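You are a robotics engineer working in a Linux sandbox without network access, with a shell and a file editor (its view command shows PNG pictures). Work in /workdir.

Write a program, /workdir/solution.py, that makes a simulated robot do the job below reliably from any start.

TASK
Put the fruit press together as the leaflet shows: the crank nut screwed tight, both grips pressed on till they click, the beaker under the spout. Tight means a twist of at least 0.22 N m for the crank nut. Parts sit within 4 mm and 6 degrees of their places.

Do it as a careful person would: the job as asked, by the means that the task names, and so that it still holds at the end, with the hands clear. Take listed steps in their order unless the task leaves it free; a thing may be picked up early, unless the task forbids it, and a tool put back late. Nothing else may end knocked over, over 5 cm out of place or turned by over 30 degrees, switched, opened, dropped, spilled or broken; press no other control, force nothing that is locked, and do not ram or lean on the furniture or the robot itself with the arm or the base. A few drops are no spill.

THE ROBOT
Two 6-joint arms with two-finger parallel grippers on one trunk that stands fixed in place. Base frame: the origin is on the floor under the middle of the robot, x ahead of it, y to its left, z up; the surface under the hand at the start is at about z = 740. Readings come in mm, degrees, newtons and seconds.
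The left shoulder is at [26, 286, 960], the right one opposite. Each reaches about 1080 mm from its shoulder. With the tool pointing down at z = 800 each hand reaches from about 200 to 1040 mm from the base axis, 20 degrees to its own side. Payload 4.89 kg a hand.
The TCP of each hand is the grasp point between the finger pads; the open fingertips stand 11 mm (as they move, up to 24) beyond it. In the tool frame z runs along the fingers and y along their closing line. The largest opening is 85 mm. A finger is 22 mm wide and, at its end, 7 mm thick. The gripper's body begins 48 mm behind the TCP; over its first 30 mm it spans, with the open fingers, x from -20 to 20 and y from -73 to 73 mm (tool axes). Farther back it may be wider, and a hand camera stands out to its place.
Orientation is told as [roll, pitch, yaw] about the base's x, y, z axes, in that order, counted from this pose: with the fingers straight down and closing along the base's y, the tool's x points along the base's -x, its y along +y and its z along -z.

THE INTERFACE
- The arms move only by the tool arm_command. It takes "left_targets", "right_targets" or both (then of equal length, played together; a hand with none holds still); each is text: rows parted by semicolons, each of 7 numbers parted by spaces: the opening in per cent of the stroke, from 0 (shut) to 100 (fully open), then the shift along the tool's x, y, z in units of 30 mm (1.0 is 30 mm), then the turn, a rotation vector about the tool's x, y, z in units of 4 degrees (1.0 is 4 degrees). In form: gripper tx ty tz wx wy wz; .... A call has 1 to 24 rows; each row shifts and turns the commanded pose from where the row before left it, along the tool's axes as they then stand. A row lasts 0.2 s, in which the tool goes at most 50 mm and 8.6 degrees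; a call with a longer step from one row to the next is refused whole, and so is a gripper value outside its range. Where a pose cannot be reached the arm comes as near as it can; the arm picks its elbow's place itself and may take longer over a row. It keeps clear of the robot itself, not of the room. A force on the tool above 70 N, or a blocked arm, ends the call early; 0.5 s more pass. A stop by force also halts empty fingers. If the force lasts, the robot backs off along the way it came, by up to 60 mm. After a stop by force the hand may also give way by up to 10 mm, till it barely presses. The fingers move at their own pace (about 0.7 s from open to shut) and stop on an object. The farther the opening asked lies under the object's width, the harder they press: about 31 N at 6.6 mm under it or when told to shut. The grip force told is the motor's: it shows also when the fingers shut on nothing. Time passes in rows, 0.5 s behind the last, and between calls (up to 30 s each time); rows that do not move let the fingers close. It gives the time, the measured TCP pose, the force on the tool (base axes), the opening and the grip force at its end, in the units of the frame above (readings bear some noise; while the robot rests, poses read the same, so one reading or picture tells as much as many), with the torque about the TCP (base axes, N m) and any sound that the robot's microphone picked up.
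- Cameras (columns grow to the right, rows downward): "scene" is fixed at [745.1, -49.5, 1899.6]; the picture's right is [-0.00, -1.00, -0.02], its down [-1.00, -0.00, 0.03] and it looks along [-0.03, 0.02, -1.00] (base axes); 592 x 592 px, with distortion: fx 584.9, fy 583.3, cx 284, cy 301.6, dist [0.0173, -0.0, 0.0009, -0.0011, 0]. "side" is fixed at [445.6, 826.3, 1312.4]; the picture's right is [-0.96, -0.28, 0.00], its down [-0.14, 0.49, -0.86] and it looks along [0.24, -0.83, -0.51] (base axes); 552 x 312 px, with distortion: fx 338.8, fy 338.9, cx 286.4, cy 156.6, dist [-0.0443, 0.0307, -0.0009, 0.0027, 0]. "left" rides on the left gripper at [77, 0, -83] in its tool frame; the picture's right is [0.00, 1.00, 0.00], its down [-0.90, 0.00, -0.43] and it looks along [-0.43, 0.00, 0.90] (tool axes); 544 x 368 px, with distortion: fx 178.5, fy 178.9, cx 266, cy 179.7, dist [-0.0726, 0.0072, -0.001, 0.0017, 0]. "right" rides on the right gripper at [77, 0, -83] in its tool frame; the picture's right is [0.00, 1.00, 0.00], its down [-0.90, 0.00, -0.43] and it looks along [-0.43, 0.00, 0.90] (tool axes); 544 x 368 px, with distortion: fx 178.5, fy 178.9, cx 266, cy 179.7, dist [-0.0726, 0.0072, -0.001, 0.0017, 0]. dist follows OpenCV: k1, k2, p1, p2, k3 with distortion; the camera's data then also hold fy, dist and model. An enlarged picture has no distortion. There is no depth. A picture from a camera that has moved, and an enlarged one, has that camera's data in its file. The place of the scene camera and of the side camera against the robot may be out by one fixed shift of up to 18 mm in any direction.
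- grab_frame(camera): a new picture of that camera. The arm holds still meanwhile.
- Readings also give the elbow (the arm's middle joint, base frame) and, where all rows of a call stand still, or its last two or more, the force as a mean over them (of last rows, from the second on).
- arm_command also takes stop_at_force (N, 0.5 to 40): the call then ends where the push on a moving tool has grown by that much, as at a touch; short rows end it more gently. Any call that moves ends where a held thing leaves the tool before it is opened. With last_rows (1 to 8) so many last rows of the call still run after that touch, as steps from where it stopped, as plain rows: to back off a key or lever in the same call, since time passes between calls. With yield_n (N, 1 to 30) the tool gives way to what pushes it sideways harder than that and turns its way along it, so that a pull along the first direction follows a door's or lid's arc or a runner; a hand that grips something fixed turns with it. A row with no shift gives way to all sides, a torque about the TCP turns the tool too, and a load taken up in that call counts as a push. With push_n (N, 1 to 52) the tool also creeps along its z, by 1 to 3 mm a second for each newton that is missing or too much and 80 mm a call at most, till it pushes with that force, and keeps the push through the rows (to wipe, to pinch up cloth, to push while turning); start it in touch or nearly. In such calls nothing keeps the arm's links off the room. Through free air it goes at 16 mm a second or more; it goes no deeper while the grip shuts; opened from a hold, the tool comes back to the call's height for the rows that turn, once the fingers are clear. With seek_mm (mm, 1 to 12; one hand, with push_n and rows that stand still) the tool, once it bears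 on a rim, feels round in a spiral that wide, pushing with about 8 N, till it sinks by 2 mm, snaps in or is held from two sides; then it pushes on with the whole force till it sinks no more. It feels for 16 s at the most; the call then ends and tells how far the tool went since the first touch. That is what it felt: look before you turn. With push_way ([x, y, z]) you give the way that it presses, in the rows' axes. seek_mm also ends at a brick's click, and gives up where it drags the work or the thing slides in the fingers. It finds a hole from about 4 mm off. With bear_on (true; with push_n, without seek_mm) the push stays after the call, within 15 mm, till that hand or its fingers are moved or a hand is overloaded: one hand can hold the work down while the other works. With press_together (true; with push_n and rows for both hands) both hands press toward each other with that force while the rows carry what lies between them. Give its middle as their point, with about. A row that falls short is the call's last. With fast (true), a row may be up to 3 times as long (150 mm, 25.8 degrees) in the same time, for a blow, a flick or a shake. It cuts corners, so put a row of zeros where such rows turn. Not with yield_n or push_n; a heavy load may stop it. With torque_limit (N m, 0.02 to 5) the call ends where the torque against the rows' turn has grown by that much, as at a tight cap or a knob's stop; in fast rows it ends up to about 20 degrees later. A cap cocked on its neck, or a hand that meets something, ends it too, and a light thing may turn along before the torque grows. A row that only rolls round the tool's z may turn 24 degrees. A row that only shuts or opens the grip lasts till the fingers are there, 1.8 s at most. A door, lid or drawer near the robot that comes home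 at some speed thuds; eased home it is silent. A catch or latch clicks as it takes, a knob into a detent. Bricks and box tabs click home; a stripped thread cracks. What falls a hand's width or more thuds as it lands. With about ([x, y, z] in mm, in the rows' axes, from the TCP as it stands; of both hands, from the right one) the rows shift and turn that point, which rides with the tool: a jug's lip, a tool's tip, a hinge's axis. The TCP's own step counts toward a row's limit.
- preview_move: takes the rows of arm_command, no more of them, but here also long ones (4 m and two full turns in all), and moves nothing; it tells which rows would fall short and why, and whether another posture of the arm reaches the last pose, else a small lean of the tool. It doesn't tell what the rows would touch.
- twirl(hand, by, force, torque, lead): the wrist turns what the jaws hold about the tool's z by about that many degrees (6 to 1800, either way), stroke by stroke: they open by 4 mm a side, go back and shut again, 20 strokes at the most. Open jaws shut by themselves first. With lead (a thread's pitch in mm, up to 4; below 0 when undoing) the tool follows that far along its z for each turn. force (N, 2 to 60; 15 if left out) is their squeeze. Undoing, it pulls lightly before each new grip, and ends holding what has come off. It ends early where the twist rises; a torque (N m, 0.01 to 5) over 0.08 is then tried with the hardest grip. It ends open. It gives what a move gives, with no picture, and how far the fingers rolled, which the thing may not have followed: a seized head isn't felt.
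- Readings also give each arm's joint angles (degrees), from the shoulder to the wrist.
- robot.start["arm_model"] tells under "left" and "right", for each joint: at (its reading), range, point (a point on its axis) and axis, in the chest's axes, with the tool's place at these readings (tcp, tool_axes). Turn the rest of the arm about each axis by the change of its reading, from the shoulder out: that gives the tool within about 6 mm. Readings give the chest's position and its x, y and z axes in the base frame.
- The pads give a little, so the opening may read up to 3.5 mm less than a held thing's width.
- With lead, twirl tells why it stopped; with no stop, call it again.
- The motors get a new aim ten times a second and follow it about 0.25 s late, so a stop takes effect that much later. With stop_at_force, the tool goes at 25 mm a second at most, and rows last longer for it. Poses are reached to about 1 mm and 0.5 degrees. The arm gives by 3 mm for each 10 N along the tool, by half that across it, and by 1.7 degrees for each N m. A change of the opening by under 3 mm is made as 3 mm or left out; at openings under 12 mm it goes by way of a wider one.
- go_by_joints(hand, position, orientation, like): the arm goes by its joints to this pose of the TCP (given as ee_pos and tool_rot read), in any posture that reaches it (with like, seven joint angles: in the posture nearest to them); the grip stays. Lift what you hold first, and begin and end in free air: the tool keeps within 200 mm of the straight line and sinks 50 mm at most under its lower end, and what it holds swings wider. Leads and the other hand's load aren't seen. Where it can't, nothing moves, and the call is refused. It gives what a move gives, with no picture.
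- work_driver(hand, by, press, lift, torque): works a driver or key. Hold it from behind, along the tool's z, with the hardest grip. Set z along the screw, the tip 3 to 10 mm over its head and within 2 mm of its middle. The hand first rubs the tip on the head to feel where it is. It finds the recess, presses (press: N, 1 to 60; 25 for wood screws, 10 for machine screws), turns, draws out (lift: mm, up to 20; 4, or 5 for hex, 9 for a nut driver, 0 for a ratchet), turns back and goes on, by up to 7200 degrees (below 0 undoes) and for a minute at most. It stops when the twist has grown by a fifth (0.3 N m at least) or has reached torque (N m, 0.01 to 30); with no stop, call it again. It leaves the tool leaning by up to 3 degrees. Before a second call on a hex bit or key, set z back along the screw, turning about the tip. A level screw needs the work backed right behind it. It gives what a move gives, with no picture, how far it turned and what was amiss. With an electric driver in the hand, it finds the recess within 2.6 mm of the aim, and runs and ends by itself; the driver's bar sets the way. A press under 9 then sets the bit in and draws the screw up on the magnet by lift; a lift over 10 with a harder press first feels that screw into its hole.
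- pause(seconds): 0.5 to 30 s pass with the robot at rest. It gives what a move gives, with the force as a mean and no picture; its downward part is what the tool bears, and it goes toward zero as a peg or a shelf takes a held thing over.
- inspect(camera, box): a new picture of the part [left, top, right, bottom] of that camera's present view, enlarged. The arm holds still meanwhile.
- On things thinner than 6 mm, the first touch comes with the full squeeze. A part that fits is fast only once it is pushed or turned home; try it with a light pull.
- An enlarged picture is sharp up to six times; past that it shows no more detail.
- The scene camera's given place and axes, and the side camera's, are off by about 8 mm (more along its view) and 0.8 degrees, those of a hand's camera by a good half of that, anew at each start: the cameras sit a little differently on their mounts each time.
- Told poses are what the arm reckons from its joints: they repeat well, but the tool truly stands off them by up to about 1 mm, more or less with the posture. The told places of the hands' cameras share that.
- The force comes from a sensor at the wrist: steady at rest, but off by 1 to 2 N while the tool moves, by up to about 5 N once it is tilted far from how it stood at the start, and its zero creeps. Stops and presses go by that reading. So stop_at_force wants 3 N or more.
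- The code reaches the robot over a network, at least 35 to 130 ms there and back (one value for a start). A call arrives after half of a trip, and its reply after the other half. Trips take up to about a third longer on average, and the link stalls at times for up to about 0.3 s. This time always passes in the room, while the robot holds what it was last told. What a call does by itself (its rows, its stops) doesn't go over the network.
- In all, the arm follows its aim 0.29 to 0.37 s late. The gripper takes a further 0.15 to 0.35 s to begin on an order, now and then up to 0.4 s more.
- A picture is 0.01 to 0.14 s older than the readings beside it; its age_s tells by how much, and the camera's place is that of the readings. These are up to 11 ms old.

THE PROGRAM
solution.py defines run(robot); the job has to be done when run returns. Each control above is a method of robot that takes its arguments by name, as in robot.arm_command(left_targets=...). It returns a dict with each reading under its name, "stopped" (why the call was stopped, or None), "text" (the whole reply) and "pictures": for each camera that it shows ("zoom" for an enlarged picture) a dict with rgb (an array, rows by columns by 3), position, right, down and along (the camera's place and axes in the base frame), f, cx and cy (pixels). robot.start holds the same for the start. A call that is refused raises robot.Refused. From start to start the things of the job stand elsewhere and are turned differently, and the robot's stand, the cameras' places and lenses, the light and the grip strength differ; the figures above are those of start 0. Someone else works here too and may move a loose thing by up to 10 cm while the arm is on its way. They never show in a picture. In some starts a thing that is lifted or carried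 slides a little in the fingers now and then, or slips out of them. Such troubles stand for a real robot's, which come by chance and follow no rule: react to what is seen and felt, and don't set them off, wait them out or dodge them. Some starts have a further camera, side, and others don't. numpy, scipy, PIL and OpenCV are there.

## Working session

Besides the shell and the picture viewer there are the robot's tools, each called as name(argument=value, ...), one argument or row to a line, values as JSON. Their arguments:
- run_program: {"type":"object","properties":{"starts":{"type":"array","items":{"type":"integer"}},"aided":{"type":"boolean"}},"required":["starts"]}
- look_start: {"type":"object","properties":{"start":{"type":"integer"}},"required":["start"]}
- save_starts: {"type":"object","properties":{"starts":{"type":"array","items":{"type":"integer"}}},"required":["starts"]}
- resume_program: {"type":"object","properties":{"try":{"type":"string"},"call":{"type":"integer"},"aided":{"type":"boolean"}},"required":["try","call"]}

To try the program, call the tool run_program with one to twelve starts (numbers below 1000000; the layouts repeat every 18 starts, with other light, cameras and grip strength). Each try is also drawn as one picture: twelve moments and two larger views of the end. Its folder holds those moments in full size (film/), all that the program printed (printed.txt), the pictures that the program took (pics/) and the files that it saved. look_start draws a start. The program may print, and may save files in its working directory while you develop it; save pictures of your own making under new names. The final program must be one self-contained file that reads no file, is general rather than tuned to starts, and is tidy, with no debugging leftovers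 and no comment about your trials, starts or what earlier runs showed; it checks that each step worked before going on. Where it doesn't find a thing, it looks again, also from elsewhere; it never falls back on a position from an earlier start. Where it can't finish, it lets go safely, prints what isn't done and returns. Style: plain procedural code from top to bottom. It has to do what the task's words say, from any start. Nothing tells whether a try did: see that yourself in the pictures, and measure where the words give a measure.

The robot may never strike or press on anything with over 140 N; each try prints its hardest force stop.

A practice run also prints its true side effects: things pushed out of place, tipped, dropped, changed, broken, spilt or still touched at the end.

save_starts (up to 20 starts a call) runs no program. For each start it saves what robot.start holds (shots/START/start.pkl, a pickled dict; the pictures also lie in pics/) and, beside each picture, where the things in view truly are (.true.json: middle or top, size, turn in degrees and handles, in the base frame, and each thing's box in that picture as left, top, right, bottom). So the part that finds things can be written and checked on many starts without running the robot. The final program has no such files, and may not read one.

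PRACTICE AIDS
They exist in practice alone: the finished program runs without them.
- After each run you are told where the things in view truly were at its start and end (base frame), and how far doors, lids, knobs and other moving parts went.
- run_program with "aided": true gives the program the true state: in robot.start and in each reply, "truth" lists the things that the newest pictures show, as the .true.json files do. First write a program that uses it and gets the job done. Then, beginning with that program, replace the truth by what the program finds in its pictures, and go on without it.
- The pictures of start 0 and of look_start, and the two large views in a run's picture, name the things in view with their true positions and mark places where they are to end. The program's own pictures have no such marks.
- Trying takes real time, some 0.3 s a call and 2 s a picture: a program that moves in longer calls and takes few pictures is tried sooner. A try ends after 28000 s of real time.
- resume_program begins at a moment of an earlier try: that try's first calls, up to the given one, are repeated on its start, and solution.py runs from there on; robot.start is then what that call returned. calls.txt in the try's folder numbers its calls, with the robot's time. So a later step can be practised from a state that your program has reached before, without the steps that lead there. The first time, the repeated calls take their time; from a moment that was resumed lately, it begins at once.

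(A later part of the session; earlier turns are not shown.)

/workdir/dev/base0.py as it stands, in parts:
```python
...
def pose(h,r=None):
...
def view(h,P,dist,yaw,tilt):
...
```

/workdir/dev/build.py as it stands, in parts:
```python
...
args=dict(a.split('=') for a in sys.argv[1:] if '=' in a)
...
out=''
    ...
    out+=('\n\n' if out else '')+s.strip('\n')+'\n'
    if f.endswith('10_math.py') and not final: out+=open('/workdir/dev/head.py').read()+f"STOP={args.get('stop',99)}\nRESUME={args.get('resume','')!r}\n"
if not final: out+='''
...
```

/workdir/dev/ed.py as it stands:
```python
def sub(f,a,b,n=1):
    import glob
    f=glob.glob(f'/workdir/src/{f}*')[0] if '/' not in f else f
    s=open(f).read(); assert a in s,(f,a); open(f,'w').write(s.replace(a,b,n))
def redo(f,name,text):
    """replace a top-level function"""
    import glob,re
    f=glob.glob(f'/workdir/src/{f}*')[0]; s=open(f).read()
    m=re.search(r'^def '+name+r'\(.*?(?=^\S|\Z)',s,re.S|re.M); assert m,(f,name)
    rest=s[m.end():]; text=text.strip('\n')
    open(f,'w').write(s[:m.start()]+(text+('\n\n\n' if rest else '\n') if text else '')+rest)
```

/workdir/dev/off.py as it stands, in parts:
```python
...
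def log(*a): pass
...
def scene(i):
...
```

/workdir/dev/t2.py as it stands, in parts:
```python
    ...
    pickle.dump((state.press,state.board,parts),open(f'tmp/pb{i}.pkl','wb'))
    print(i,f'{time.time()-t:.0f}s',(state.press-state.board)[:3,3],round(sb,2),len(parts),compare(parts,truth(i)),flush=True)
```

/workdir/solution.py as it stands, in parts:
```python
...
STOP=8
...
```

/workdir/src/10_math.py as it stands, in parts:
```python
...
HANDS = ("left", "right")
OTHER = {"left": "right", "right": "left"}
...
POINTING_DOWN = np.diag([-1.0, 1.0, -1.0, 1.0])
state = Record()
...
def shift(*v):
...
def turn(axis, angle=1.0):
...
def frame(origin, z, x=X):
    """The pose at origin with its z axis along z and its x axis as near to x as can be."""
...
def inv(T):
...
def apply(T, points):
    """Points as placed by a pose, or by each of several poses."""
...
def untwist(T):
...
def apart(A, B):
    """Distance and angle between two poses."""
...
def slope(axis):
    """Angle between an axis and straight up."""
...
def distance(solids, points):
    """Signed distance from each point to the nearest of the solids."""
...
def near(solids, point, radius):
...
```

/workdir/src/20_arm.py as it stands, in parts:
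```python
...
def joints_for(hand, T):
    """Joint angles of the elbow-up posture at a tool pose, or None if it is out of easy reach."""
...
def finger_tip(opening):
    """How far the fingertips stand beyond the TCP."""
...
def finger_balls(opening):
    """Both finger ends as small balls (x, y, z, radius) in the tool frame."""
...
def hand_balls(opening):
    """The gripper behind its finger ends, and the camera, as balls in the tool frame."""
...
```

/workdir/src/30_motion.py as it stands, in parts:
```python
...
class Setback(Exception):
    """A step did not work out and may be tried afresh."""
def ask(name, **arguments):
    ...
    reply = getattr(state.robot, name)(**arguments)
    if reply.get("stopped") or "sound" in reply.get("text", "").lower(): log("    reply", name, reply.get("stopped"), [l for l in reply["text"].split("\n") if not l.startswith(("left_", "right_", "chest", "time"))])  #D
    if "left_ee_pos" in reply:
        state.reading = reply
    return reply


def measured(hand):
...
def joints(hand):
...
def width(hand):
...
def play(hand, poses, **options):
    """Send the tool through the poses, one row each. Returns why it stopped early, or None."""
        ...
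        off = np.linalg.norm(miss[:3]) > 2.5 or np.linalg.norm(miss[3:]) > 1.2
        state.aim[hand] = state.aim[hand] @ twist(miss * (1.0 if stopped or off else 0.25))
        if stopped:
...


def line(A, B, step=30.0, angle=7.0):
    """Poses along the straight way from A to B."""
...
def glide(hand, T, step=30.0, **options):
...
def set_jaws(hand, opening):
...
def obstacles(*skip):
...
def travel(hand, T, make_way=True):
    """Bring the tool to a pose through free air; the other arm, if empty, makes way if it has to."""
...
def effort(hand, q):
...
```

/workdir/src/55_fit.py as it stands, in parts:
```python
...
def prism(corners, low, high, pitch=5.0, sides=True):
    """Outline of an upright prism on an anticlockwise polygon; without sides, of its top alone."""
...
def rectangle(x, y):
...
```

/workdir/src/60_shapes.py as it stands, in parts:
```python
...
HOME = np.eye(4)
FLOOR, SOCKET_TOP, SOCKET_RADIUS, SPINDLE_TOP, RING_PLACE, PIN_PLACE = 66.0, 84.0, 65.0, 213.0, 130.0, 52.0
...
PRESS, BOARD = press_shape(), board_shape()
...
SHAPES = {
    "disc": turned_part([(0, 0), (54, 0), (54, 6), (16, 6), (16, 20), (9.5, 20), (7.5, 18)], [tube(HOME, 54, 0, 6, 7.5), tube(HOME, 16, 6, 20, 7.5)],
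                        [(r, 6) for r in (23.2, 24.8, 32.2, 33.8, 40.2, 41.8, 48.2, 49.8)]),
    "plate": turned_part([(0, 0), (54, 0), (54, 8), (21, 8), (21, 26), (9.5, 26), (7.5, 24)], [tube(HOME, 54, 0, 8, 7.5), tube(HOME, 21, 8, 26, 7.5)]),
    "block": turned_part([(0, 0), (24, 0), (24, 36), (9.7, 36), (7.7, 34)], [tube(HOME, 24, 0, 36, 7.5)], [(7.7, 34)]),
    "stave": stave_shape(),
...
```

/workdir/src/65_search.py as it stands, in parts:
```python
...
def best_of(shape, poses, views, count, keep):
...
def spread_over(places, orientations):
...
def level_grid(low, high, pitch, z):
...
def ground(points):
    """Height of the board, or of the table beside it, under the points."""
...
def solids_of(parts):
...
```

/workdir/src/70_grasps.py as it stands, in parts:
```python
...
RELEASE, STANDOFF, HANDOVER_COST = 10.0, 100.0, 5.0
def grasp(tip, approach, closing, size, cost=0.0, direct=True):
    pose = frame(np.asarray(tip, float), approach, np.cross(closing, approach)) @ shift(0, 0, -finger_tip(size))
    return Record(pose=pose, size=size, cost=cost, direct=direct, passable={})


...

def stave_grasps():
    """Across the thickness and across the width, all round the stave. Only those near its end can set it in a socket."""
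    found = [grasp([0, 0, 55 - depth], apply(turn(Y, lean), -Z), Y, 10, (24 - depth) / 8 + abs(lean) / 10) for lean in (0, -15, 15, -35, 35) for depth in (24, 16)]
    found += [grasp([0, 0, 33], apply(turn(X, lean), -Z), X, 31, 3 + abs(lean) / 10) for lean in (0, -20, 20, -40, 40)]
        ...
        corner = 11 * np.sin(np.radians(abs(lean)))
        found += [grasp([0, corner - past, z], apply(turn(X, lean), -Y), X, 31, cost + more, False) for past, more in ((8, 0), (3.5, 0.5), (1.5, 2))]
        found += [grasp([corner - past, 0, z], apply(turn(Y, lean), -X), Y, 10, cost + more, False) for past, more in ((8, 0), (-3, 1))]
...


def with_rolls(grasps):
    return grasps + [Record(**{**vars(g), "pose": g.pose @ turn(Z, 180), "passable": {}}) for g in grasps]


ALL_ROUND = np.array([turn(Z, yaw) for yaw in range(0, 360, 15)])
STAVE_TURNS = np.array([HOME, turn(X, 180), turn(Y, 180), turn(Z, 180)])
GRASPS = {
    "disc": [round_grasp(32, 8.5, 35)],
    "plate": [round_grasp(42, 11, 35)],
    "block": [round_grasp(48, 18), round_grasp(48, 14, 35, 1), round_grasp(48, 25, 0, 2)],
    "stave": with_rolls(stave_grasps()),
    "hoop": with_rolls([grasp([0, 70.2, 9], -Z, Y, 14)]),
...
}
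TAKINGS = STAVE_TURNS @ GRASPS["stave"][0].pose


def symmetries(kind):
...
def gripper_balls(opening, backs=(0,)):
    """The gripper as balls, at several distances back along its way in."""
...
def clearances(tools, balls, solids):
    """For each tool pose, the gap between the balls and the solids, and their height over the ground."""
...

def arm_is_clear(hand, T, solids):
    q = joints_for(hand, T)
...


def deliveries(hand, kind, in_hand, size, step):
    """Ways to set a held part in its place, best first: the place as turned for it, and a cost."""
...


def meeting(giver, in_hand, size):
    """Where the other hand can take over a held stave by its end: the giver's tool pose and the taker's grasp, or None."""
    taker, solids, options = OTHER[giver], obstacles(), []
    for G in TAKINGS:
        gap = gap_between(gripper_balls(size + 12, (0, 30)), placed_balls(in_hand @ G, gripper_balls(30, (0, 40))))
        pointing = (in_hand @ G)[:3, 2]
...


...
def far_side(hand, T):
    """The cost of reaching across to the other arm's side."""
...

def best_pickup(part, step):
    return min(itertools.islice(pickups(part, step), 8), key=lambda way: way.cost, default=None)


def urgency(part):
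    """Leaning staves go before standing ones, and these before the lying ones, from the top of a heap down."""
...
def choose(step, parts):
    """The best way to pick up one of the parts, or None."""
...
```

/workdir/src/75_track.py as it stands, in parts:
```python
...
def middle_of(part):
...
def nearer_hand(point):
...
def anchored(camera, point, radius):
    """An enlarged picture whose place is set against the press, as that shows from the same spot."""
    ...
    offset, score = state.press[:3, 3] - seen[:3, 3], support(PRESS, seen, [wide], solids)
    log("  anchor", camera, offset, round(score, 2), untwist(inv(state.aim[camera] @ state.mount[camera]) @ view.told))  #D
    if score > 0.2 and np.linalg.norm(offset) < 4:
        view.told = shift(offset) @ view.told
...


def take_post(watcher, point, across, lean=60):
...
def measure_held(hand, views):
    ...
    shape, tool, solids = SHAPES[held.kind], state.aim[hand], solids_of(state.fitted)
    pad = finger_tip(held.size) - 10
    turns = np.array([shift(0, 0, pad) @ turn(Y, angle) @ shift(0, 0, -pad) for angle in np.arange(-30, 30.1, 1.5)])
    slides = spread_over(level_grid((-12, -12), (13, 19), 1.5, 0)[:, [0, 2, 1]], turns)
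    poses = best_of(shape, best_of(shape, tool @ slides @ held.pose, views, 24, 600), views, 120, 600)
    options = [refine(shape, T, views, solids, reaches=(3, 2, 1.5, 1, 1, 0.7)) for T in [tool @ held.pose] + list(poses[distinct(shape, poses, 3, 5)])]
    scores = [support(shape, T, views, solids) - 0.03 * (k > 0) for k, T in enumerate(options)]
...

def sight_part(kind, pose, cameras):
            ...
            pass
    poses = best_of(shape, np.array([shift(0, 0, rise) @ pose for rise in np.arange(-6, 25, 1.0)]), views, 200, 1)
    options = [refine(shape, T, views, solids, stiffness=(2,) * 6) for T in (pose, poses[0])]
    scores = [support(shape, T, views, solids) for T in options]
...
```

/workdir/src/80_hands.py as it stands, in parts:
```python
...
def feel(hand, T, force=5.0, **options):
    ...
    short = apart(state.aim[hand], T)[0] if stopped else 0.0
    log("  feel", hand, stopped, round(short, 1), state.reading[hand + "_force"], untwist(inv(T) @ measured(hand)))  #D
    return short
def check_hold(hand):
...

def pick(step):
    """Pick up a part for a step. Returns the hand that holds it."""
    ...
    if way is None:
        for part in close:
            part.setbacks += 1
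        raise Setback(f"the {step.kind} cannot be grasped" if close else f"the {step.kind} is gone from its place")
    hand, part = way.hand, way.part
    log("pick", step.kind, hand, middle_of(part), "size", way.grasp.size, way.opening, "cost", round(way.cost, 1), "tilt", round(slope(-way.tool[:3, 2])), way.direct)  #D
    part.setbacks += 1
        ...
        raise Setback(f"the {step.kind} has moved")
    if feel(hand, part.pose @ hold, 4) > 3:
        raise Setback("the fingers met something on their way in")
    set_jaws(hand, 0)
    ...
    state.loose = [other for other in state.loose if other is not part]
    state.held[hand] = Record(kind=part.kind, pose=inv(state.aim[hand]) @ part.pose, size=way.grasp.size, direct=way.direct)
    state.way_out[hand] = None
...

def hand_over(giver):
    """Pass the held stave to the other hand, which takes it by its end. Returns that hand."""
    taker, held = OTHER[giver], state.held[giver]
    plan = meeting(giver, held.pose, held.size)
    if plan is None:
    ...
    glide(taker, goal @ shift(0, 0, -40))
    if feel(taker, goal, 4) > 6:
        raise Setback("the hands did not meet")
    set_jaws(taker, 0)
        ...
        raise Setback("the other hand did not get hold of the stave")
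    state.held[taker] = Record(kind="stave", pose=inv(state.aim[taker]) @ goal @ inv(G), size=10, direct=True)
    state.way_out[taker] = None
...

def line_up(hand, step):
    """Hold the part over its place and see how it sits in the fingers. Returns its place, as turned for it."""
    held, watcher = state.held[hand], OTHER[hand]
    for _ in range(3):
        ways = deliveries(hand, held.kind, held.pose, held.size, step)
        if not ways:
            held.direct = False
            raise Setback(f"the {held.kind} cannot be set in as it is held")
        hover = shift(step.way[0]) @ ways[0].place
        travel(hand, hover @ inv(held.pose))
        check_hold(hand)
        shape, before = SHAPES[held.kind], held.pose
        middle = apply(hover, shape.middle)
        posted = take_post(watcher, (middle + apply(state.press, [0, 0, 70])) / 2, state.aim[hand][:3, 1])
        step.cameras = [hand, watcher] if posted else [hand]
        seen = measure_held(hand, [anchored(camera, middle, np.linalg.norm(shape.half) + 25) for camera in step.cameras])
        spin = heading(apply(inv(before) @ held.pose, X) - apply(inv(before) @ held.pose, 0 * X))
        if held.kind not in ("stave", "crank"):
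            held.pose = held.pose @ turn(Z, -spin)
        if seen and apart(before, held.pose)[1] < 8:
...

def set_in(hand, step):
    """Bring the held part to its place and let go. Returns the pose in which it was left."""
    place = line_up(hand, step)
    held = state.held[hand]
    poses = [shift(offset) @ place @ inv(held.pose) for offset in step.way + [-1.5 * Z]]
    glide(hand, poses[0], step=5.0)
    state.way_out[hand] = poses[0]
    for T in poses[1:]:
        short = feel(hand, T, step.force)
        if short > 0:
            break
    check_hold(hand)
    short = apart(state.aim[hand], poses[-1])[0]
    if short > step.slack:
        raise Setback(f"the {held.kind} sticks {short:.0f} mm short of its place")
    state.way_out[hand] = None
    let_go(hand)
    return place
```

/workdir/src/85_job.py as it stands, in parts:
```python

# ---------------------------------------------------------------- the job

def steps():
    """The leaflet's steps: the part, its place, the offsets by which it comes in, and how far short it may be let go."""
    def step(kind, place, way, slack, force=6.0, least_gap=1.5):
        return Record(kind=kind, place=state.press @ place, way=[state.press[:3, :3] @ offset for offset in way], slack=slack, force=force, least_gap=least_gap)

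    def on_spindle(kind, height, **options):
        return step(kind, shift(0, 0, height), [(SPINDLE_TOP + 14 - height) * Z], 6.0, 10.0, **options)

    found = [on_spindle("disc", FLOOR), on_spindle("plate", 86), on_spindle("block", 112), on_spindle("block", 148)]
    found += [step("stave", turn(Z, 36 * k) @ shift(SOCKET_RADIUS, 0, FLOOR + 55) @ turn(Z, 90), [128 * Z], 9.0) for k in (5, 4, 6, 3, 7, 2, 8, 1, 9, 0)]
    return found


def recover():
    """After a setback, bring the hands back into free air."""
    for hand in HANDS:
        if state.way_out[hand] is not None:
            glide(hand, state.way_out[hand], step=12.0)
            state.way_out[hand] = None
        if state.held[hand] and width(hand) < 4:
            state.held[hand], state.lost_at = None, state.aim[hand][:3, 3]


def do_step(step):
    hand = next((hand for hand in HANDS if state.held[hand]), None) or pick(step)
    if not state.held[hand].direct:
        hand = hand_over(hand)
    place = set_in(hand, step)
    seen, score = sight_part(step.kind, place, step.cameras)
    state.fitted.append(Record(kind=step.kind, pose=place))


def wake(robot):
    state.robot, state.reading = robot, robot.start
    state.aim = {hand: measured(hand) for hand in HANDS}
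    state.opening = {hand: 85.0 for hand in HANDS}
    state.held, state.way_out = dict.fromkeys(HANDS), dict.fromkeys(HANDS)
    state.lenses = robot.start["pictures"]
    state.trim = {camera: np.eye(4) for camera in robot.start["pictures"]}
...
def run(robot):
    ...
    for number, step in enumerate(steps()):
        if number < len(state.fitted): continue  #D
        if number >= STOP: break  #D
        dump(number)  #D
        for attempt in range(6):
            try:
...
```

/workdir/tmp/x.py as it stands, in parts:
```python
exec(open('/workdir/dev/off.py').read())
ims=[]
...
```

View /workdir/tmp/a.png

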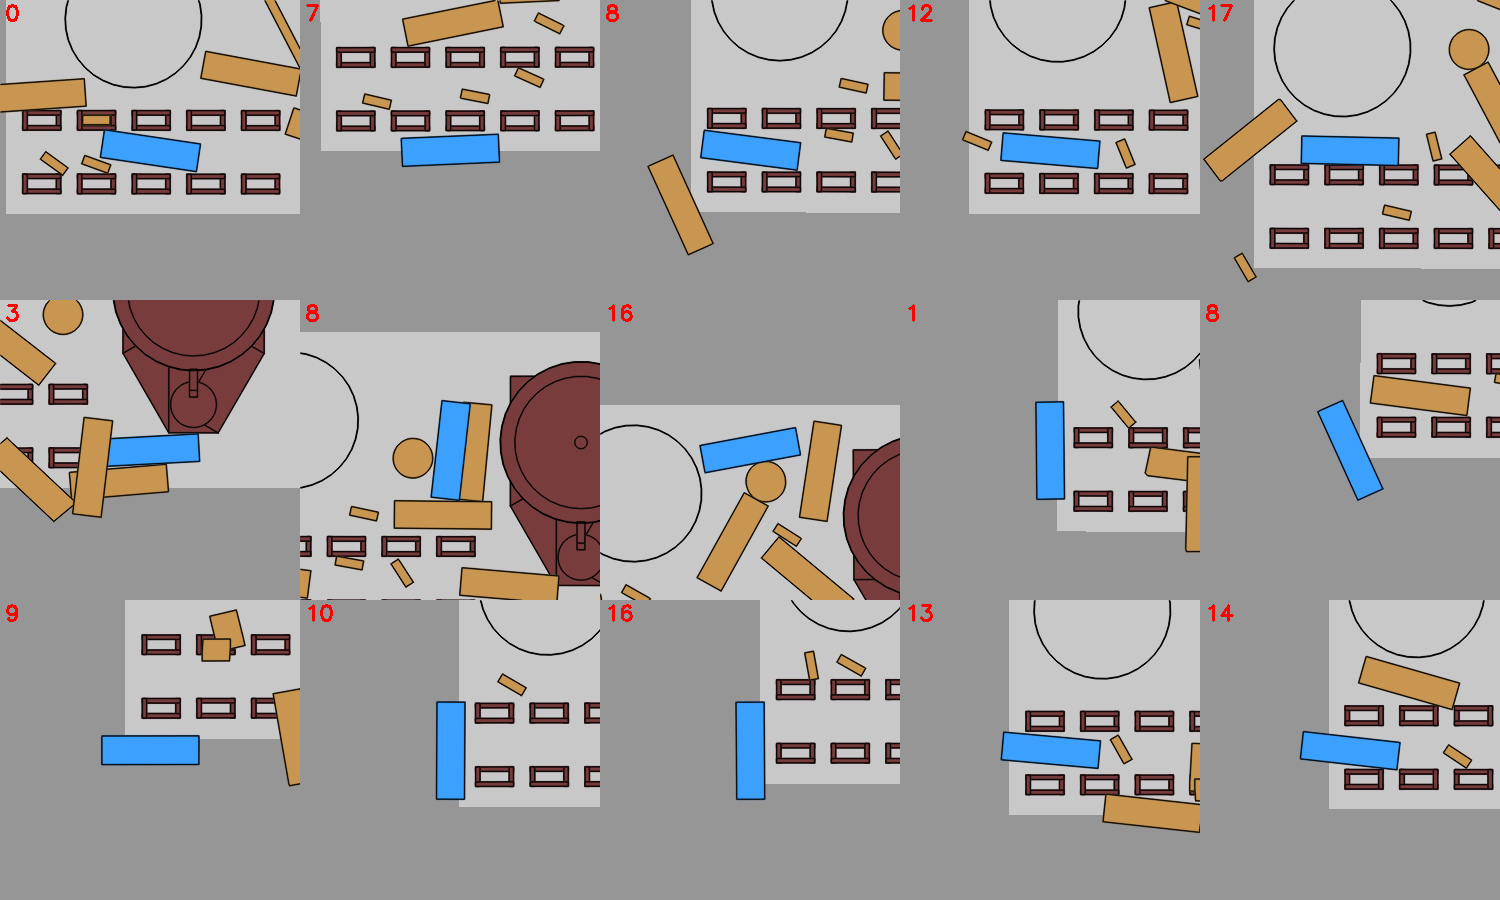

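```bash
cd /workdir; export OMP_NUM_THREADS=1; python - <<'E'
exec(open('/workdir/dev/ed.py').read())
sub('70',', direct=direct, passable={})',', direct=direct)')
sub('70',', "passable": {}})','})')
sub('70','((8, 0), (3.5, 0.5), (1.5, 2))','((8, 0), (3.5, 0.5), (1.5, 2), (0, 4), (-1.3, 7))')
sub('70','''TAKINGS = STAVE_TURNS @ GRASPS["stave"][0].pose
''','''TAKINGS = [[end_grasp(side * lean, 24).pose for side in {-1, 1} if lean or side > 0] for lean in (0, 15, 35)]
'''.replace('{-1, 1}','(-1, 1)'))
sub('70','''def stave_grasps():''','''def end_grasp(lean, depth):
    """Across the thickness of a stave, at its end."""
    return grasp([0, 0, 55 - depth], apply(turn(Y, lean), -Z), Y, 10, (24 - depth) / 8 + abs(lean) / 10)


def stave_grasps():''')
sub('70','found = [grasp([0, 0, 55 - depth], apply(turn(Y, lean), -Z), Y, 10, (24 - depth) / 8 + abs(lean) / 10) for lean','found = [end_grasp(lean, depth) for lean')
redo('70','deliveries','''
def deliveries(hand, in_hand, size, step):
    """Ways to set a held part in its place, best first: the poses that the part goes through, and a cost."""
    solids, found = obstacles(), []
    places = step.place @ symmetries(step.kind)
    places = places[(places @ inv(in_hand))[:, 2, 2] < -0.5]
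    for way in step.ways if len(places) else []:
        gaps = np.minimum(*clearances(way[-1] @ places @ inv(in_hand), gripper_balls(size + RELEASE, (0, 30)), solids))
        for place, gap in zip(places[gaps > step.least_gap], gaps[gaps > step.least_gap]):
            poses = np.array(way) @ place
            if all(arm_is_clear(hand, T, solids) for T in poses @ inv(in_hand)):
                q = joints_for(hand, poses[-1] @ inv(in_hand))
                strain = effort(hand, q) / 90 + abs(q[5]) / 60 + abs(q[4] - 90) / 20 + abs(q[3] - 95) / 40 + 30 / q[2]
                found.append(Record(place=place, poses=poses, cost=strain - min(gap, 8)))
        if found:
            break
    return sorted(found, key=lambda way: way.cost)


def takings(taker, step):
    """The straightest grasps at a stave's end with which a hand can set it in its socket."""
    for group in TAKINGS:
        found = [S @ G for G in group if deliveries(taker, inv(G), 10, step) for S in STAVE_TURNS]
        if found:
            return found
    return []
''')
sub('70','def meeting(giver, in_hand, size):','def meeting(giver, in_hand, size, grasps):')
sub('70','for G in TAKINGS:\n        gap','for G in grasps:\n        gap')
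redo('70','best_pickup','')
redo('70','pickups','''
def clear_grasps(part, solids):
    """The grasps of a part that the hand has room for: hand, grasp, tool pose, opening and cost."""
    own, found = solids_of([part]), []
    grasps = [(g, part.pose @ S @ g.pose) for g in GRASPS[part.kind] for S in symmetries(part.kind)]
    for size in {g.size for g, _ in grasps}:
        group = [(g, T) for g, T in grasps if g.size == size and T[2, 2] < -0.55]
        heights = clearances(np.array([T for _, T in group]), finger_balls(size), [])[1] if group else []
        group = [option for option, height in zip(group, heights) if height > 0.5]
        for spare in (14, 9, 5):
            if not group:
                break
            tools = np.array([T for _, T in group])
            gaps, heights = clearances(tools, gripper_balls(size + spare, (0, 25, 55, 90)), solids)
            gaps = np.minimum(gaps, clearances(tools, hand_balls(size + spare), own)[0])
            for (g, T), gap, height in zip(group, gaps, heights):
                if gap > 0.3 and height > 0.3:
                    cost = g.cost + 6 / (0.3 + min(gap, 6)) + 6 / (spare / 2 - 1) + slope(-T[:3, 2]) / 25
                    found += [Record(hand=hand, part=part, grasp=g, tool=T, opening=size + spare, cost=cost + far_side(hand, T)) for hand in HANDS]
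            group = [option for option, gap, height in zip(group, gaps, heights) if gap < 5 or height <= 0.3]
    return found


def best_pickup(part, step):
    """The best of the clear grasps that an arm reaches and can finish the step from, by itself or by handing over."""
    def least_cost(way):
        return way.cost + HANDOVER_COST * (not way.grasp.direct)

    solids, direct, passable, best = raised_obstacles(part), {}, {}, None
    grasps = {hand: takings(OTHER[hand], step) if part.kind == "stave" else [] for hand in HANDS}
    for way in sorted(clear_grasps(part, solids), key=least_cost):
        hand, g, key = way.hand, way.grasp, (way.hand, id(way.grasp))
        if best is not None and least_cost(way) > best.cost - 0.4:
            break
        if not all(arm_is_clear(hand, T, solids) for T in (way.tool, way.tool @ shift(0, 0, -STANDOFF), shift(0, 0, 125) @ way.tool)):
            continue
        if key not in direct:
            direct[key] = g.direct and bool(deliveries(hand, inv(g.pose), g.size, step))
        way.direct = direct[key]
        way.cost += abs(joints_for(hand, way.tool)[5]) / 150 + HANDOVER_COST * (not way.direct)
        if best is None or way.cost < best.cost:
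            if not way.direct and key not in passable:
                passable[key] = meeting(hand, inv(g.pose), g.size, grasps[hand]) is not None
            best = way if way.direct or passable[key] else best
    return best
''')
sub('70','''def arm_is_clear(''','''def raised_obstacles(*skip):
    """The obstacles without the board's slab, which counts as ground."""
    return [s for s in obstacles(*skip) if s.half[:2].min() < 170 or s.half[2] > 10]


def arm_is_clear(''')
s=open('src/70_grasps.py').read()+'''

def slide_plans(part):
    """Ways to slide a boxed-in stave to where the fingers fit round it, best first: its level frame at the start, squared up, and at the end."""
    centre, solids = part.pose[:3, 3], raised_obstacles(part)
    grid = level_grid(centre - 280, centre + 280, 2, centre[2])
    free = np.min([distance(near(solids, centre, 330), grid + rise * Z) for rise in (-1, 8)], axis=0).reshape(int(np.sqrt(len(grid))), -1)

    def gap(poses, points):
        cells = (apply(poses, points)[..., :2] - grid[0, :2]) / 2
        return ndimage.map_coordinates(free, np.moveaxis(cells, -1, 0), order=1, mode="nearest").min(-1)

    def overhang(poses):
        return (np.abs(apply(inv(state.board) @ poses, np.array([-20 * X, 20 * X]))[..., :2]) - BOARD.solids[0].half[:2]).max((-1, -2))

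    rim, finger = (prism(rectangle(*half), 0, 0, 4, sides=False)[:, :3] for half in ((55, 15.5), (11, 6.5)))
    fingers = np.vstack([finger + 26.5 * Y, finger - 26.5 * Y])
    start, lengths, options = frame(centre, Z, part.pose[:3, 2]), np.arange(0, 201, 5), []
    least, outmost = min(gap(start[None], rim)[0], 0.5) - 0.5, max(overhang(start[None])[0] + 1, -4)
    for aside, angle in itertools.product((0, -3, 3, -6, 6), range(-15, 16, 3)):
        squared = start @ shift(0, aside, 0) @ turn(Z, angle)
        for direction in [squared[:3, 0], -squared[:3, 0]] + list((state.board @ ALL_ROUND[::2])[:, :3, 0]):
            poses = spread_over(np.outer(lengths, direction), [squared]).astype(float)
            passage = np.minimum.accumulate(np.where(overhang(poses) < outmost, gap(poses, rim), -9))
            room_at_end = np.max([np.minimum(gap(poses, fingers + along * X), 6) - abs(along) / 15 for along in (-36, -24, 0, 24, 36)], axis=0)
            costs = np.where((passage > least) & (room_at_end > 2), lengths / 40 + abs(angle) / 10 + abs(aside) / 6 - np.minimum(passage, 4) - room_at_end, np.inf)
            options.append((costs.min(), [start, squared, poses[costs.argmin()]]))
    return [way for cost, way in sorted(options, key=lambda option: option[0]) if np.isfinite(cost)]
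'''
open('src/70_grasps.py','w').write(s)

# held pose
sub('75','''reaches=(3, 2, 1.5, 1, 1, 0.7)) for T in [tool''','''reaches=(3, 2, 1.5, 1, 1, 0.7), stiffness=stiffness) for T in [tool''')
sub('75','''    pad = finger_tip(held.size) - 10
''','''    pad, stiffness = finger_tip(held.size) - 10, (0.02,) * 5 + (0.02 if held.kind == "crank" else 1e8,)
''')
sub('80','pose=inv(state.aim[hand]) @ part.pose, size','pose=shift(0, 0, short) @ inv(hold), size')
sub('80','''    if feel(hand, part.pose @ hold, 4) > 3:
''','''    short = feel(hand, part.pose @ hold, 4)
    if short > 4:
''')
sub('80','''    if feel(taker, goal, 4) > 6:
''','''    short = feel(taker, goal, 4)
    if short > 6:
''')
sub('80','pose=inv(state.aim[taker]) @ goal @ inv(G)','pose=shift(0, 0, short) @ inv(G)')
sub('80','def hand_over(giver):','def hand_over(giver, step):')
sub('80','meeting(giver, held.pose, held.size)','meeting(giver, held.pose, held.size, takings(taker, step))')
sub('80','''        for part in close:
            part.setbacks += 1
''','''        for part in close:
            part.setbacks += 1
        if close and step.kind == "stave" and choose(step, candidates()) is None:
            slide(max(close, key=urgency))
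''')
sub('80','''def pick(step):''','''def slide(part):
    """Press two fingertips on a boxed-in stave and slide it to where there is room round it."""
    solids, top = raised_obstacles(part), apply(part.pose, SHAPES["stave"].skin)[:, 2].max() - part.pose[2, 3]
    for way, roll, opening in itertools.product(slide_plans(part)[:12], (90, -90), (50, 20)):
        hand = nearer_hand(way[0][:3, 3])
        start, squared, end = np.array(way) @ shift(0, 0, top + finger_tip(opening)) @ turn(Z, roll) @ POINTING_DOWN
        path = line(start, squared, 3, 3) + line(squared, end, 9)
        above = [T @ shift(0, 0, -STANDOFF) for T in (start, end)]
        if clearances(np.array(path), gripper_balls(opening, (0, 50)), solids)[0].min() > 1 and all(arm_is_clear(hand, T, solids) for T in [start, end] + above):
            break
    else:
        return
    log("slide", hand, start[:3, 3], untwist(inv(way[0]) @ way[1]), untwist(inv(way[0]) @ way[2]))  #D
    state.opening[hand] = opening
    travel(hand, above[0])
    state.way_out[hand] = above[0]
    glide(hand, start @ shift(0, 0, -20))
    if feel(hand, start @ shift(0, 0, 5), 5) > 12:
        raise Setback("the fingers met something over the stave")
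    pressed = inv(start) @ state.aim[hand]
    play(hand, [state.aim[hand]] * 2, push_n=9)
    play(hand, [T @ pressed for T in path], push_n=9)
    log("  slid", state.reading[hand + "_force"], untwist(inv(end) @ measured(hand)))  #D
    glide(hand, state.aim[hand] @ shift(0, 0, -STANDOFF))
    state.way_out[hand] = None
    part.pose, part.setbacks = way[2] @ inv(way[0]) @ part.pose, 0
    state.lost_at = (way[0][:3, 3] + way[2][:3, 3]) / 2


def pick(step):''')
redo('80','line_up','''
def line_up(hand, step):
    """Hold the part over its place and see how it sits in the fingers. Returns the way in."""
    held, watcher, shape = state.held[hand], OTHER[hand], SHAPES[step.kind]
    for _ in range(3):
        ways = deliveries(hand, held.pose, held.size, step)
        if not ways:
            held.direct = False
            raise Setback(f"the {held.kind} cannot be set in as it is held")
        travel(hand, ways[0].poses[0] @ inv(held.pose))
        check_hold(hand)
        before, middle = held.pose, apply(ways[0].poses[0], shape.middle)
        posted = take_post(watcher, (middle + apply(state.press, [0, 0, 70])) / 2, state.aim[hand][:3, 1])
        step.cameras = [hand, watcher] if posted else [hand]
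        seen = measure_held(hand, [anchored(camera, middle, np.linalg.norm(shape.half) + 25) for camera in step.cameras])
        if seen and apart(before, held.pose)[1] < 8:
            break
    return ways[0]
''')
redo('80','set_in','''
def set_in(hand, step):
    """Bring the held part to its place. Returns that place, as turned for it."""
    way, held = line_up(hand, step), state.held[hand]
    tools = list(way.poses @ inv(held.pose))
    tools[-1] = shift(0, 0, -1.5) @ tools[-1]
    glide(hand, tools[0], step=5.0)
    state.way_out[hand] = tools[0]
    for T in tools[1:]:
        if feel(hand, T, step.force) > 0:
            break
    check_hold(hand)
    short = apart(state.aim[hand], tools[-1])[0]
    if step.slack < short < step.seek_from:
        play(hand, [state.aim[hand]] * 2, push_n=10, seek_mm=4, push_way=list(-state.aim[hand][2, :3]))
        short = state.aim[hand][2, 3] - tools[-1][2, 3]
        log("  sought", state.reading["text"].split("\\n")[-2:], round(short, 1), untwist(inv(tools[-1]) @ state.aim[hand]))  #D
    if short > step.slack:
        raise Setback(f"the {held.kind} sticks {short:.0f} mm short of its place")
    state.way_out[hand] = None
    return way.place
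''')
sub('30','''(1.0 if stopped or off else 0.25))''','''(1.0 if stopped or off or "push_n" in options else 0.25))''')
sub('30','''    if reply.get("stopped") or "sound" in reply.get("text", "").lower(): log("    reply", name, reply.get("stopped"), [l for l in reply["text"].split("\\n") if not l.startswith(("left_", "right_", "chest", "time"))])  #D
''','''    extra = [l for l in reply.get("text", "").split("\\n") if l and not l.startswith(("left", "right", "chest", "time")) and "as much as was asked" not in l]  #D
    if extra and name != "inspect": log("    reply", name, extra, [k for k in reply if not k.startswith(("left", "right", "chest", "time"))])  #D
''')
sub('80','log("  feel", hand, stopped,','log("  feel", hand, bool(stopped),')
sub('75','''    log("  anchor", camera, offset, round(score, 2), untwist(inv(state.aim[camera] @ state.mount[camera]) @ view.told))  #D
''','''    if score < 0.35 or np.linalg.norm(offset) > 2: log("  anchor", camera, offset, round(score, 2))  #D
''')
sub('75','''    poses = best_of(shape, np.array([shift(0, 0, rise) @ pose for rise in np.arange(-6, 25, 1.0)]), views, 200, 1)
''','''    spins = [turn(Z, yaw) for yaw in range(0, 180 if kind == "crank" else 1, 3)]
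    poses = best_of(shape, np.array([shift(0, 0, rise) @ pose @ spin for rise in np.arange(-6, 25, 1.0) for spin in spins]), views, 200, 1)
''')
s=open('src/85_job.py').read(); i=s.index('def wake(')
open('src/85_job.py','w').write('''

# ---------------------------------------------------------------- the job

def plain_step(kind, place, offsets, slack, force=6.0, least_gap=1.5, seek_from=0.0, finish=None):
    """A step: the part, its place on the press, the offsets that it comes in by, and how far short it may be let go."""
    way = [shift(state.press[:3, :3] @ offset) for offset in offsets]
    return Record(kind=kind, place=state.press @ place, ways=[way], slack=slack, force=force, least_gap=least_gap, seek_from=seek_from, finish=finish or release)


def spindle_step(kind, height, slack=6.0, **options):
    return plain_step(kind, shift(0, 0, height), [(SPINDLE_TOP + 12 - height) * Z, 0 * Z], slack, 10.0, **options)


def stave_step(socket):
    """A stave goes straight down into its socket; at the end of the arm's reach it starts tilted toward the robot."""
    step = plain_step("stave", turn(Z, 36 * socket) @ shift(SOCKET_RADIUS, 0, FLOOR + 55) @ turn(Z, 90), [124 * Z, 0 * Z], 9.0, seek_from=26.0)
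    foot = apply(step.place, -55 * Z)
    step.ways.append([shift(foot + 124 * Z) @ turn(Y, -11) @ shift(-foot), shift(26 * Z), HOME])
    return step


def steps():
    """The leaflet's steps, in their order."""
    yield from (spindle_step(kind, height) for kind, height in (("disc", FLOOR), ("plate", 86), ("block", 112), ("block", 148)))
    yield from (stave_step(socket) for socket in (5, 4, 6, 3, 7, 2, 8, 1, 9, 0))
    yield plain_step("hoop", shift(0, 0, 161), [32 * Z, 8 * Z], 5.0, least_gap=0.0, seek_from=14.0)
    yield spindle_step("washer", 184, least_gap=0.3)
    yield spindle_step("crank", 194, slack=20.0, finish=tighten)
    crank = inv(state.press) @ state.fitted[-1].pose
    for side in (-1, 1):
        yield plain_step("grip", crank @ shift(side * PIN_PLACE, 0, 14), [26 * Z, 0 * Z], 11.0, 10.0, seek_from=17.0, finish=click_on)
    yield plain_step("beaker", shift(RING_PLACE, 0, 6), [55 * X + 50 * Z, 55 * X + 6.5 * Z, 6.5 * Z, 0 * Z], 4.0, 4.0)


def release(hand, step, place):
    let_go(hand)
    return sight_part(step.kind, place, step.cameras)[0]


def tighten(hand, step, place):
    """Screw the crank nut down."""
    held = state.held[hand]
    for _ in range(3):
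        axis = state.aim[hand] @ held.pose
        axis = frame(np.r_[state.press[:2, 3], axis[2, 3]], Z)
        play(hand, [axis @ turn(Z, -8 * k) @ inv(axis) @ state.aim[hand] for k in range(1, 6)], push_n=5)
        log("  turn", measured(hand)[:3, 3] - state.press[:3, 3], state.reading[hand + "_force"], state.reading[hand + "_wrist_torque"], joints(hand)[5])  #D
    state.held[hand] = None
    set_jaws(hand, 42)
    glide(hand, frame(np.r_[state.press[:2, 3], state.aim[hand][2, 3]], -Z, state.aim[hand][:3, 0]))
    for _ in range(8):
        ask("twirl", hand=hand, by=360, force=30, torque=0.33, lead=4)
        state.aim[hand], state.opening[hand] = measured(hand), width(hand)
        log("  twirl", measured(hand)[:3, 3] - state.press[:3, 3], state.reading["stopped"], width(hand), joints(hand)[5])  #D
        sight_part("crank", place, step.cameras[1:])
        if state.reading["stopped"]:
            break
    let_go(hand)
    return sight_part(step.kind, place, step.cameras)[0]


def click_on(hand, step, place):
    """Press a grip that stands on its pin home with the shut fingertips."""
    let_go(hand)
    seen = sight_part(step.kind, place, step.cameras)[0]
    state.fitted.append(Record(kind="grip", pose=seen))
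    top = apply(seen, 38.5 * Z)
    tools = frame(top + (finger_tip(0) + 10) * Z, -Z) @ ALL_ROUND
    tools = [T for T in tools if arm_is_clear(hand, T, obstacles())]
    T = min(tools, key=lambda T: effort(hand, joints_for(hand, T)))
    state.opening[hand] = 0
    travel(hand, T @ shift(0, 0, -12))
    state.fitted.pop()
    feel(hand, T @ shift(0, 0, 25), 5)
    for force in (15, 30, 48):
        play(hand, [state.aim[hand]] * 5, push_n=force)
        log("  pressed", force, measured(hand)[2, 3] - finger_tip(0) - 38.5 - place[2, 3], state.reading[hand + "_force"])  #D
    glide(hand, T @ shift(0, 0, -25))
    return sight_part(step.kind, place, step.cameras)[0]


def recover():
    """After a setback, bring the hands back into free air."""
    for hand in HANDS:
        if state.way_out[hand] is not None:
            glide(hand, state.way_out[hand], step=12.0)
            state.way_out[hand] = None
        if state.held[hand] and width(hand) < 4:
            state.held[hand], state.lost_at = None, state.aim[hand][:3, 3]


def do_step(step):
    hand = next((hand for hand in HANDS if state.held[hand]), None) or pick(step)
    if not state.held[hand].direct:
        hand = hand_over(hand, step)
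    place = set_in(hand, step)
    seen = step.finish(hand, step, place)
    state.fitted.append(Record(kind=step.kind, pose=seen if step.kind == "crank" else place))


'''+s[i:].replace('''        if number < len(state.fitted): continue  #D
        if number >= STOP: break  #D
''','''        if number < getattr(state, "number", 0) or skipped(number): continue  #D
        if number >= STOP: break  #D
        state.number = number  #D
''').replace('range(6)','range(8)'))
s=open('dev/head.py').read()+'''def skipped(number):
    return SKIP and 4 <= number <= 14 and any(abs(state.press[0, 3] - x) < 10 for x in SKIP)
'''
open('dev/head.py','w').write(s)
sub('/workdir/dev/build.py','''f"STOP=''','''f"SKIP=[{args.get('skip','')}]\\nSTOP=''')
E
cat > dev/t5.py <<'E'
exec(open('/workdir/dev/off.py').read())
for i in map(int,sys.argv[1:]):
    scene(i); out=[]; t=time.time()
    for st in steps():
        c=[p for p in state.loose if p.kind==st.kind]; w=choose(st,c)
        if w is None:
            p=max(c,key=urgency); out.append(st.kind[:2]+'!'+str((middle_of(p)-state.press[:3,3]).round().astype(int).tolist())+str(len(c)))
            if st.kind=='stave':
                pl=slide_plans(p); out.append('noslide' if not pl else str(untwist(inv(pl[0][0])@pl[0][2])[[0,1,5]].round()))
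                if pl: p.pose=pl[0][2]@inv(pl[0][0])@p.pose; w=choose(st,[p])
        if w: p=w.part; out.append(f"{st.kind[:2].replace('st','')}{w.hand[0]}{'' if w.direct else '+'}{w.cost+5*urgency(p):.0f}")
        state.loose=[q for q in state.loose if q is not p]; state.fitted.append(Record(kind=st.kind,pose=st.place))
    print(i,f'{time.time()-t:.0f}s',*out,flush=True)
E
(python dev/t5.py 0 1 2 3 4 5 6 7 8 > tmp/o1 2>&1 & python dev/t5.py 9 10 11 12 13 14 15 16 17 > tmp/o2 2>&1; wait); cat tmp/o1 tmp/o2 | cut -c1-300
```

```text
0 58s dir4 plr4 blr4 blr2 l4 l+7 l5 l+8 l+9 l+10 l+10 l+9 l+9 st![-152, 267, 6]1 [164.  17.   6.] l+9 hol2 war2 crr2 grr4 gr![45, -448, 0]1 bel3
1 22s dir4 plr4 blr4 blr2 l6 l2 l3 l+9 l+9 l+8 l+9 r+11 r+11 l+17 hol2 war2 crr2 grr4 grr4 bel3
2 28s dir4 plr4 blr5 blr2 l3 l3 l4 l+8 l+8 l+8 l+9 l+10 l+9 l+11 hol2 war2 crr2 gr![-213, -401, 11]2 gr![-170, -386, 12]1 bel3
3 40s dir4 plr4 blr5 blr2 l2 l2 l2 l+9 l+8 l+8 l+11 l+19 l+8 l+19 hol2 war4 crr2 grr4 grr4 bel3
4 35s dir4 plr4 blr5 blr5 l4 l3 l2 l2 l+8 l+8 l+8 l+9 l+8 l+10 hol2 war5 crl4 grr4 grr4 bel3
5 34s dir4 plr4 blr5 blr2 l2 l2 l+8 l+7 l+8 l+9 l+11 r+10 l+10 l+10 hol2 war4 crr2 grr4 gr![-138, -338, 12]1 bel3
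6 45s dir4 plr4 blr5 blr5 l2 l2 l2 l+8 l+8 l+8 l+9 l+11 l+11 l+14 hol2 war5 crl8 grr4 gr![-116, -444, -1]1 bel3
7 50s dir4 plr4 blr5 blr5 l2 l2 l2 l2 l+8 r+9 r+9 l+9 l+12 l+24 hol2 war5 crl9 gr![-2, -401, 11]2 gr![-209, -351, 10]1 bel3
8 51s dir4 plr4 blr5 blr5 l2 l2 l2 l+8 l+9 l+13 l+12 l+17 l+19 l+26 hol2 war5 crl10 grr4 grr3 bel3
9 30s dir4 plr3 blr5 blr2 l+9 l+10 l5 l+9 l+9 r+8 l+8 l+10 l+8 st![-238, 402, -1]1 [ 0.  0. -0.] hol2 war2 crr2 grr3 grr4 bel3
10 43s dir4 plr4 blr5 blr2 l2 l2 l+8 l+10 l+9 l+8 l+9 r+9 l+12 l+16 hol2 war4 crr2 grr4 gr![-201, -493, -1]1 bel3
11 39s dir4 plr4 blr5 blr2 l3 l+9 l+10 l+8 l+9 l+8 r+8 l+7 l+8 l+11 hol2 war5 crr2 gr![-51, -420, 10]2 gr![-126, -395, 11]1 bel3
12 62s dir4 plr4 blr5 blr2 l2 l3 l2 r+8 r+8 l+11 l+10 l+9 l+13 st![-152, 338, 5]1 [-60.  -5.  -0.] l+9 hol2 war2 crr2 grr4 gr![-92, -381, 11]1 bel3
13 40s dir4 plr3 blr5 blr2 l+9 l3 l2 l+8 r+8 l+8 l+8 l+9 l+11 l+18 hol2 war2 crr2 grr4 grr4 bel3
14 98s dir4 plr4 blr5 blr2 l2 r+8 l+9 l+10 l+9 l+11 r+12 l+16 l+9 l+17 hol2 war5 crr2 grl15 gr![-214, -410, 10]1 bel3
15 30s dir4 plr4 blr5 blr2 l2 l2 l2 l+8 l+9 l+8 l+8 l+8 l+9 l+13 hol2 war6 crr2 grr4 grr4 bel3
16 30s dir4 plr4 blr5 blr2 l2 l2 l2 l2 l+8 l+8 l+9 l+14 l+18 st![74, 197, 13]1 [-45.  -8.   6.] hol2 war2 crr2 grl16 gr![-211, -355, 11]1 bel3
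17 23s dir4 plr4 blr5 blr2 l10 l2 l2 l2 l+8 r+9 l+8 l+8 l+9 l+21 hol2 war3 crr2 grr4 grr4 bel3
```

```bash
cd /workdir; ls; wc -l src/*.py dev/*.py
```

```text
dev
pics
runs
shots
solution.py
src
start0
tmp
   110 src/10_math.py
   105 src/20_arm.py
   161 src/30_motion.py
    92 src/40_camera.py
    79 src/45_calibrate.py
    67 src/50_edges.py
   159 src/55_fit.py
    67 src/60_shapes.py
   247 src/65_search.py
   247 src/70_grasps.py
   156 src/75_track.py
   194 src/80_hands.py
   132 src/85_job.py
    65 dev/base0.py
    18 dev/build.py
    31 dev/collect.py
    11 dev/ed.py
    30 dev/head.py
    21 dev/kin.py
     7 dev/m1.py
    13 dev/m2.py
     8 dev/m3.py
    11 dev/mont.py
   104 dev/off.py
    12 dev/t1.py
     9 dev/t2.py
     9 dev/t3.py
    14 dev/t4.py
    13 dev/t5.py
     8 dev/t_cal.py
     5 dev/t_edge.py
     6 dev/t_ik.py
  2211 total
```

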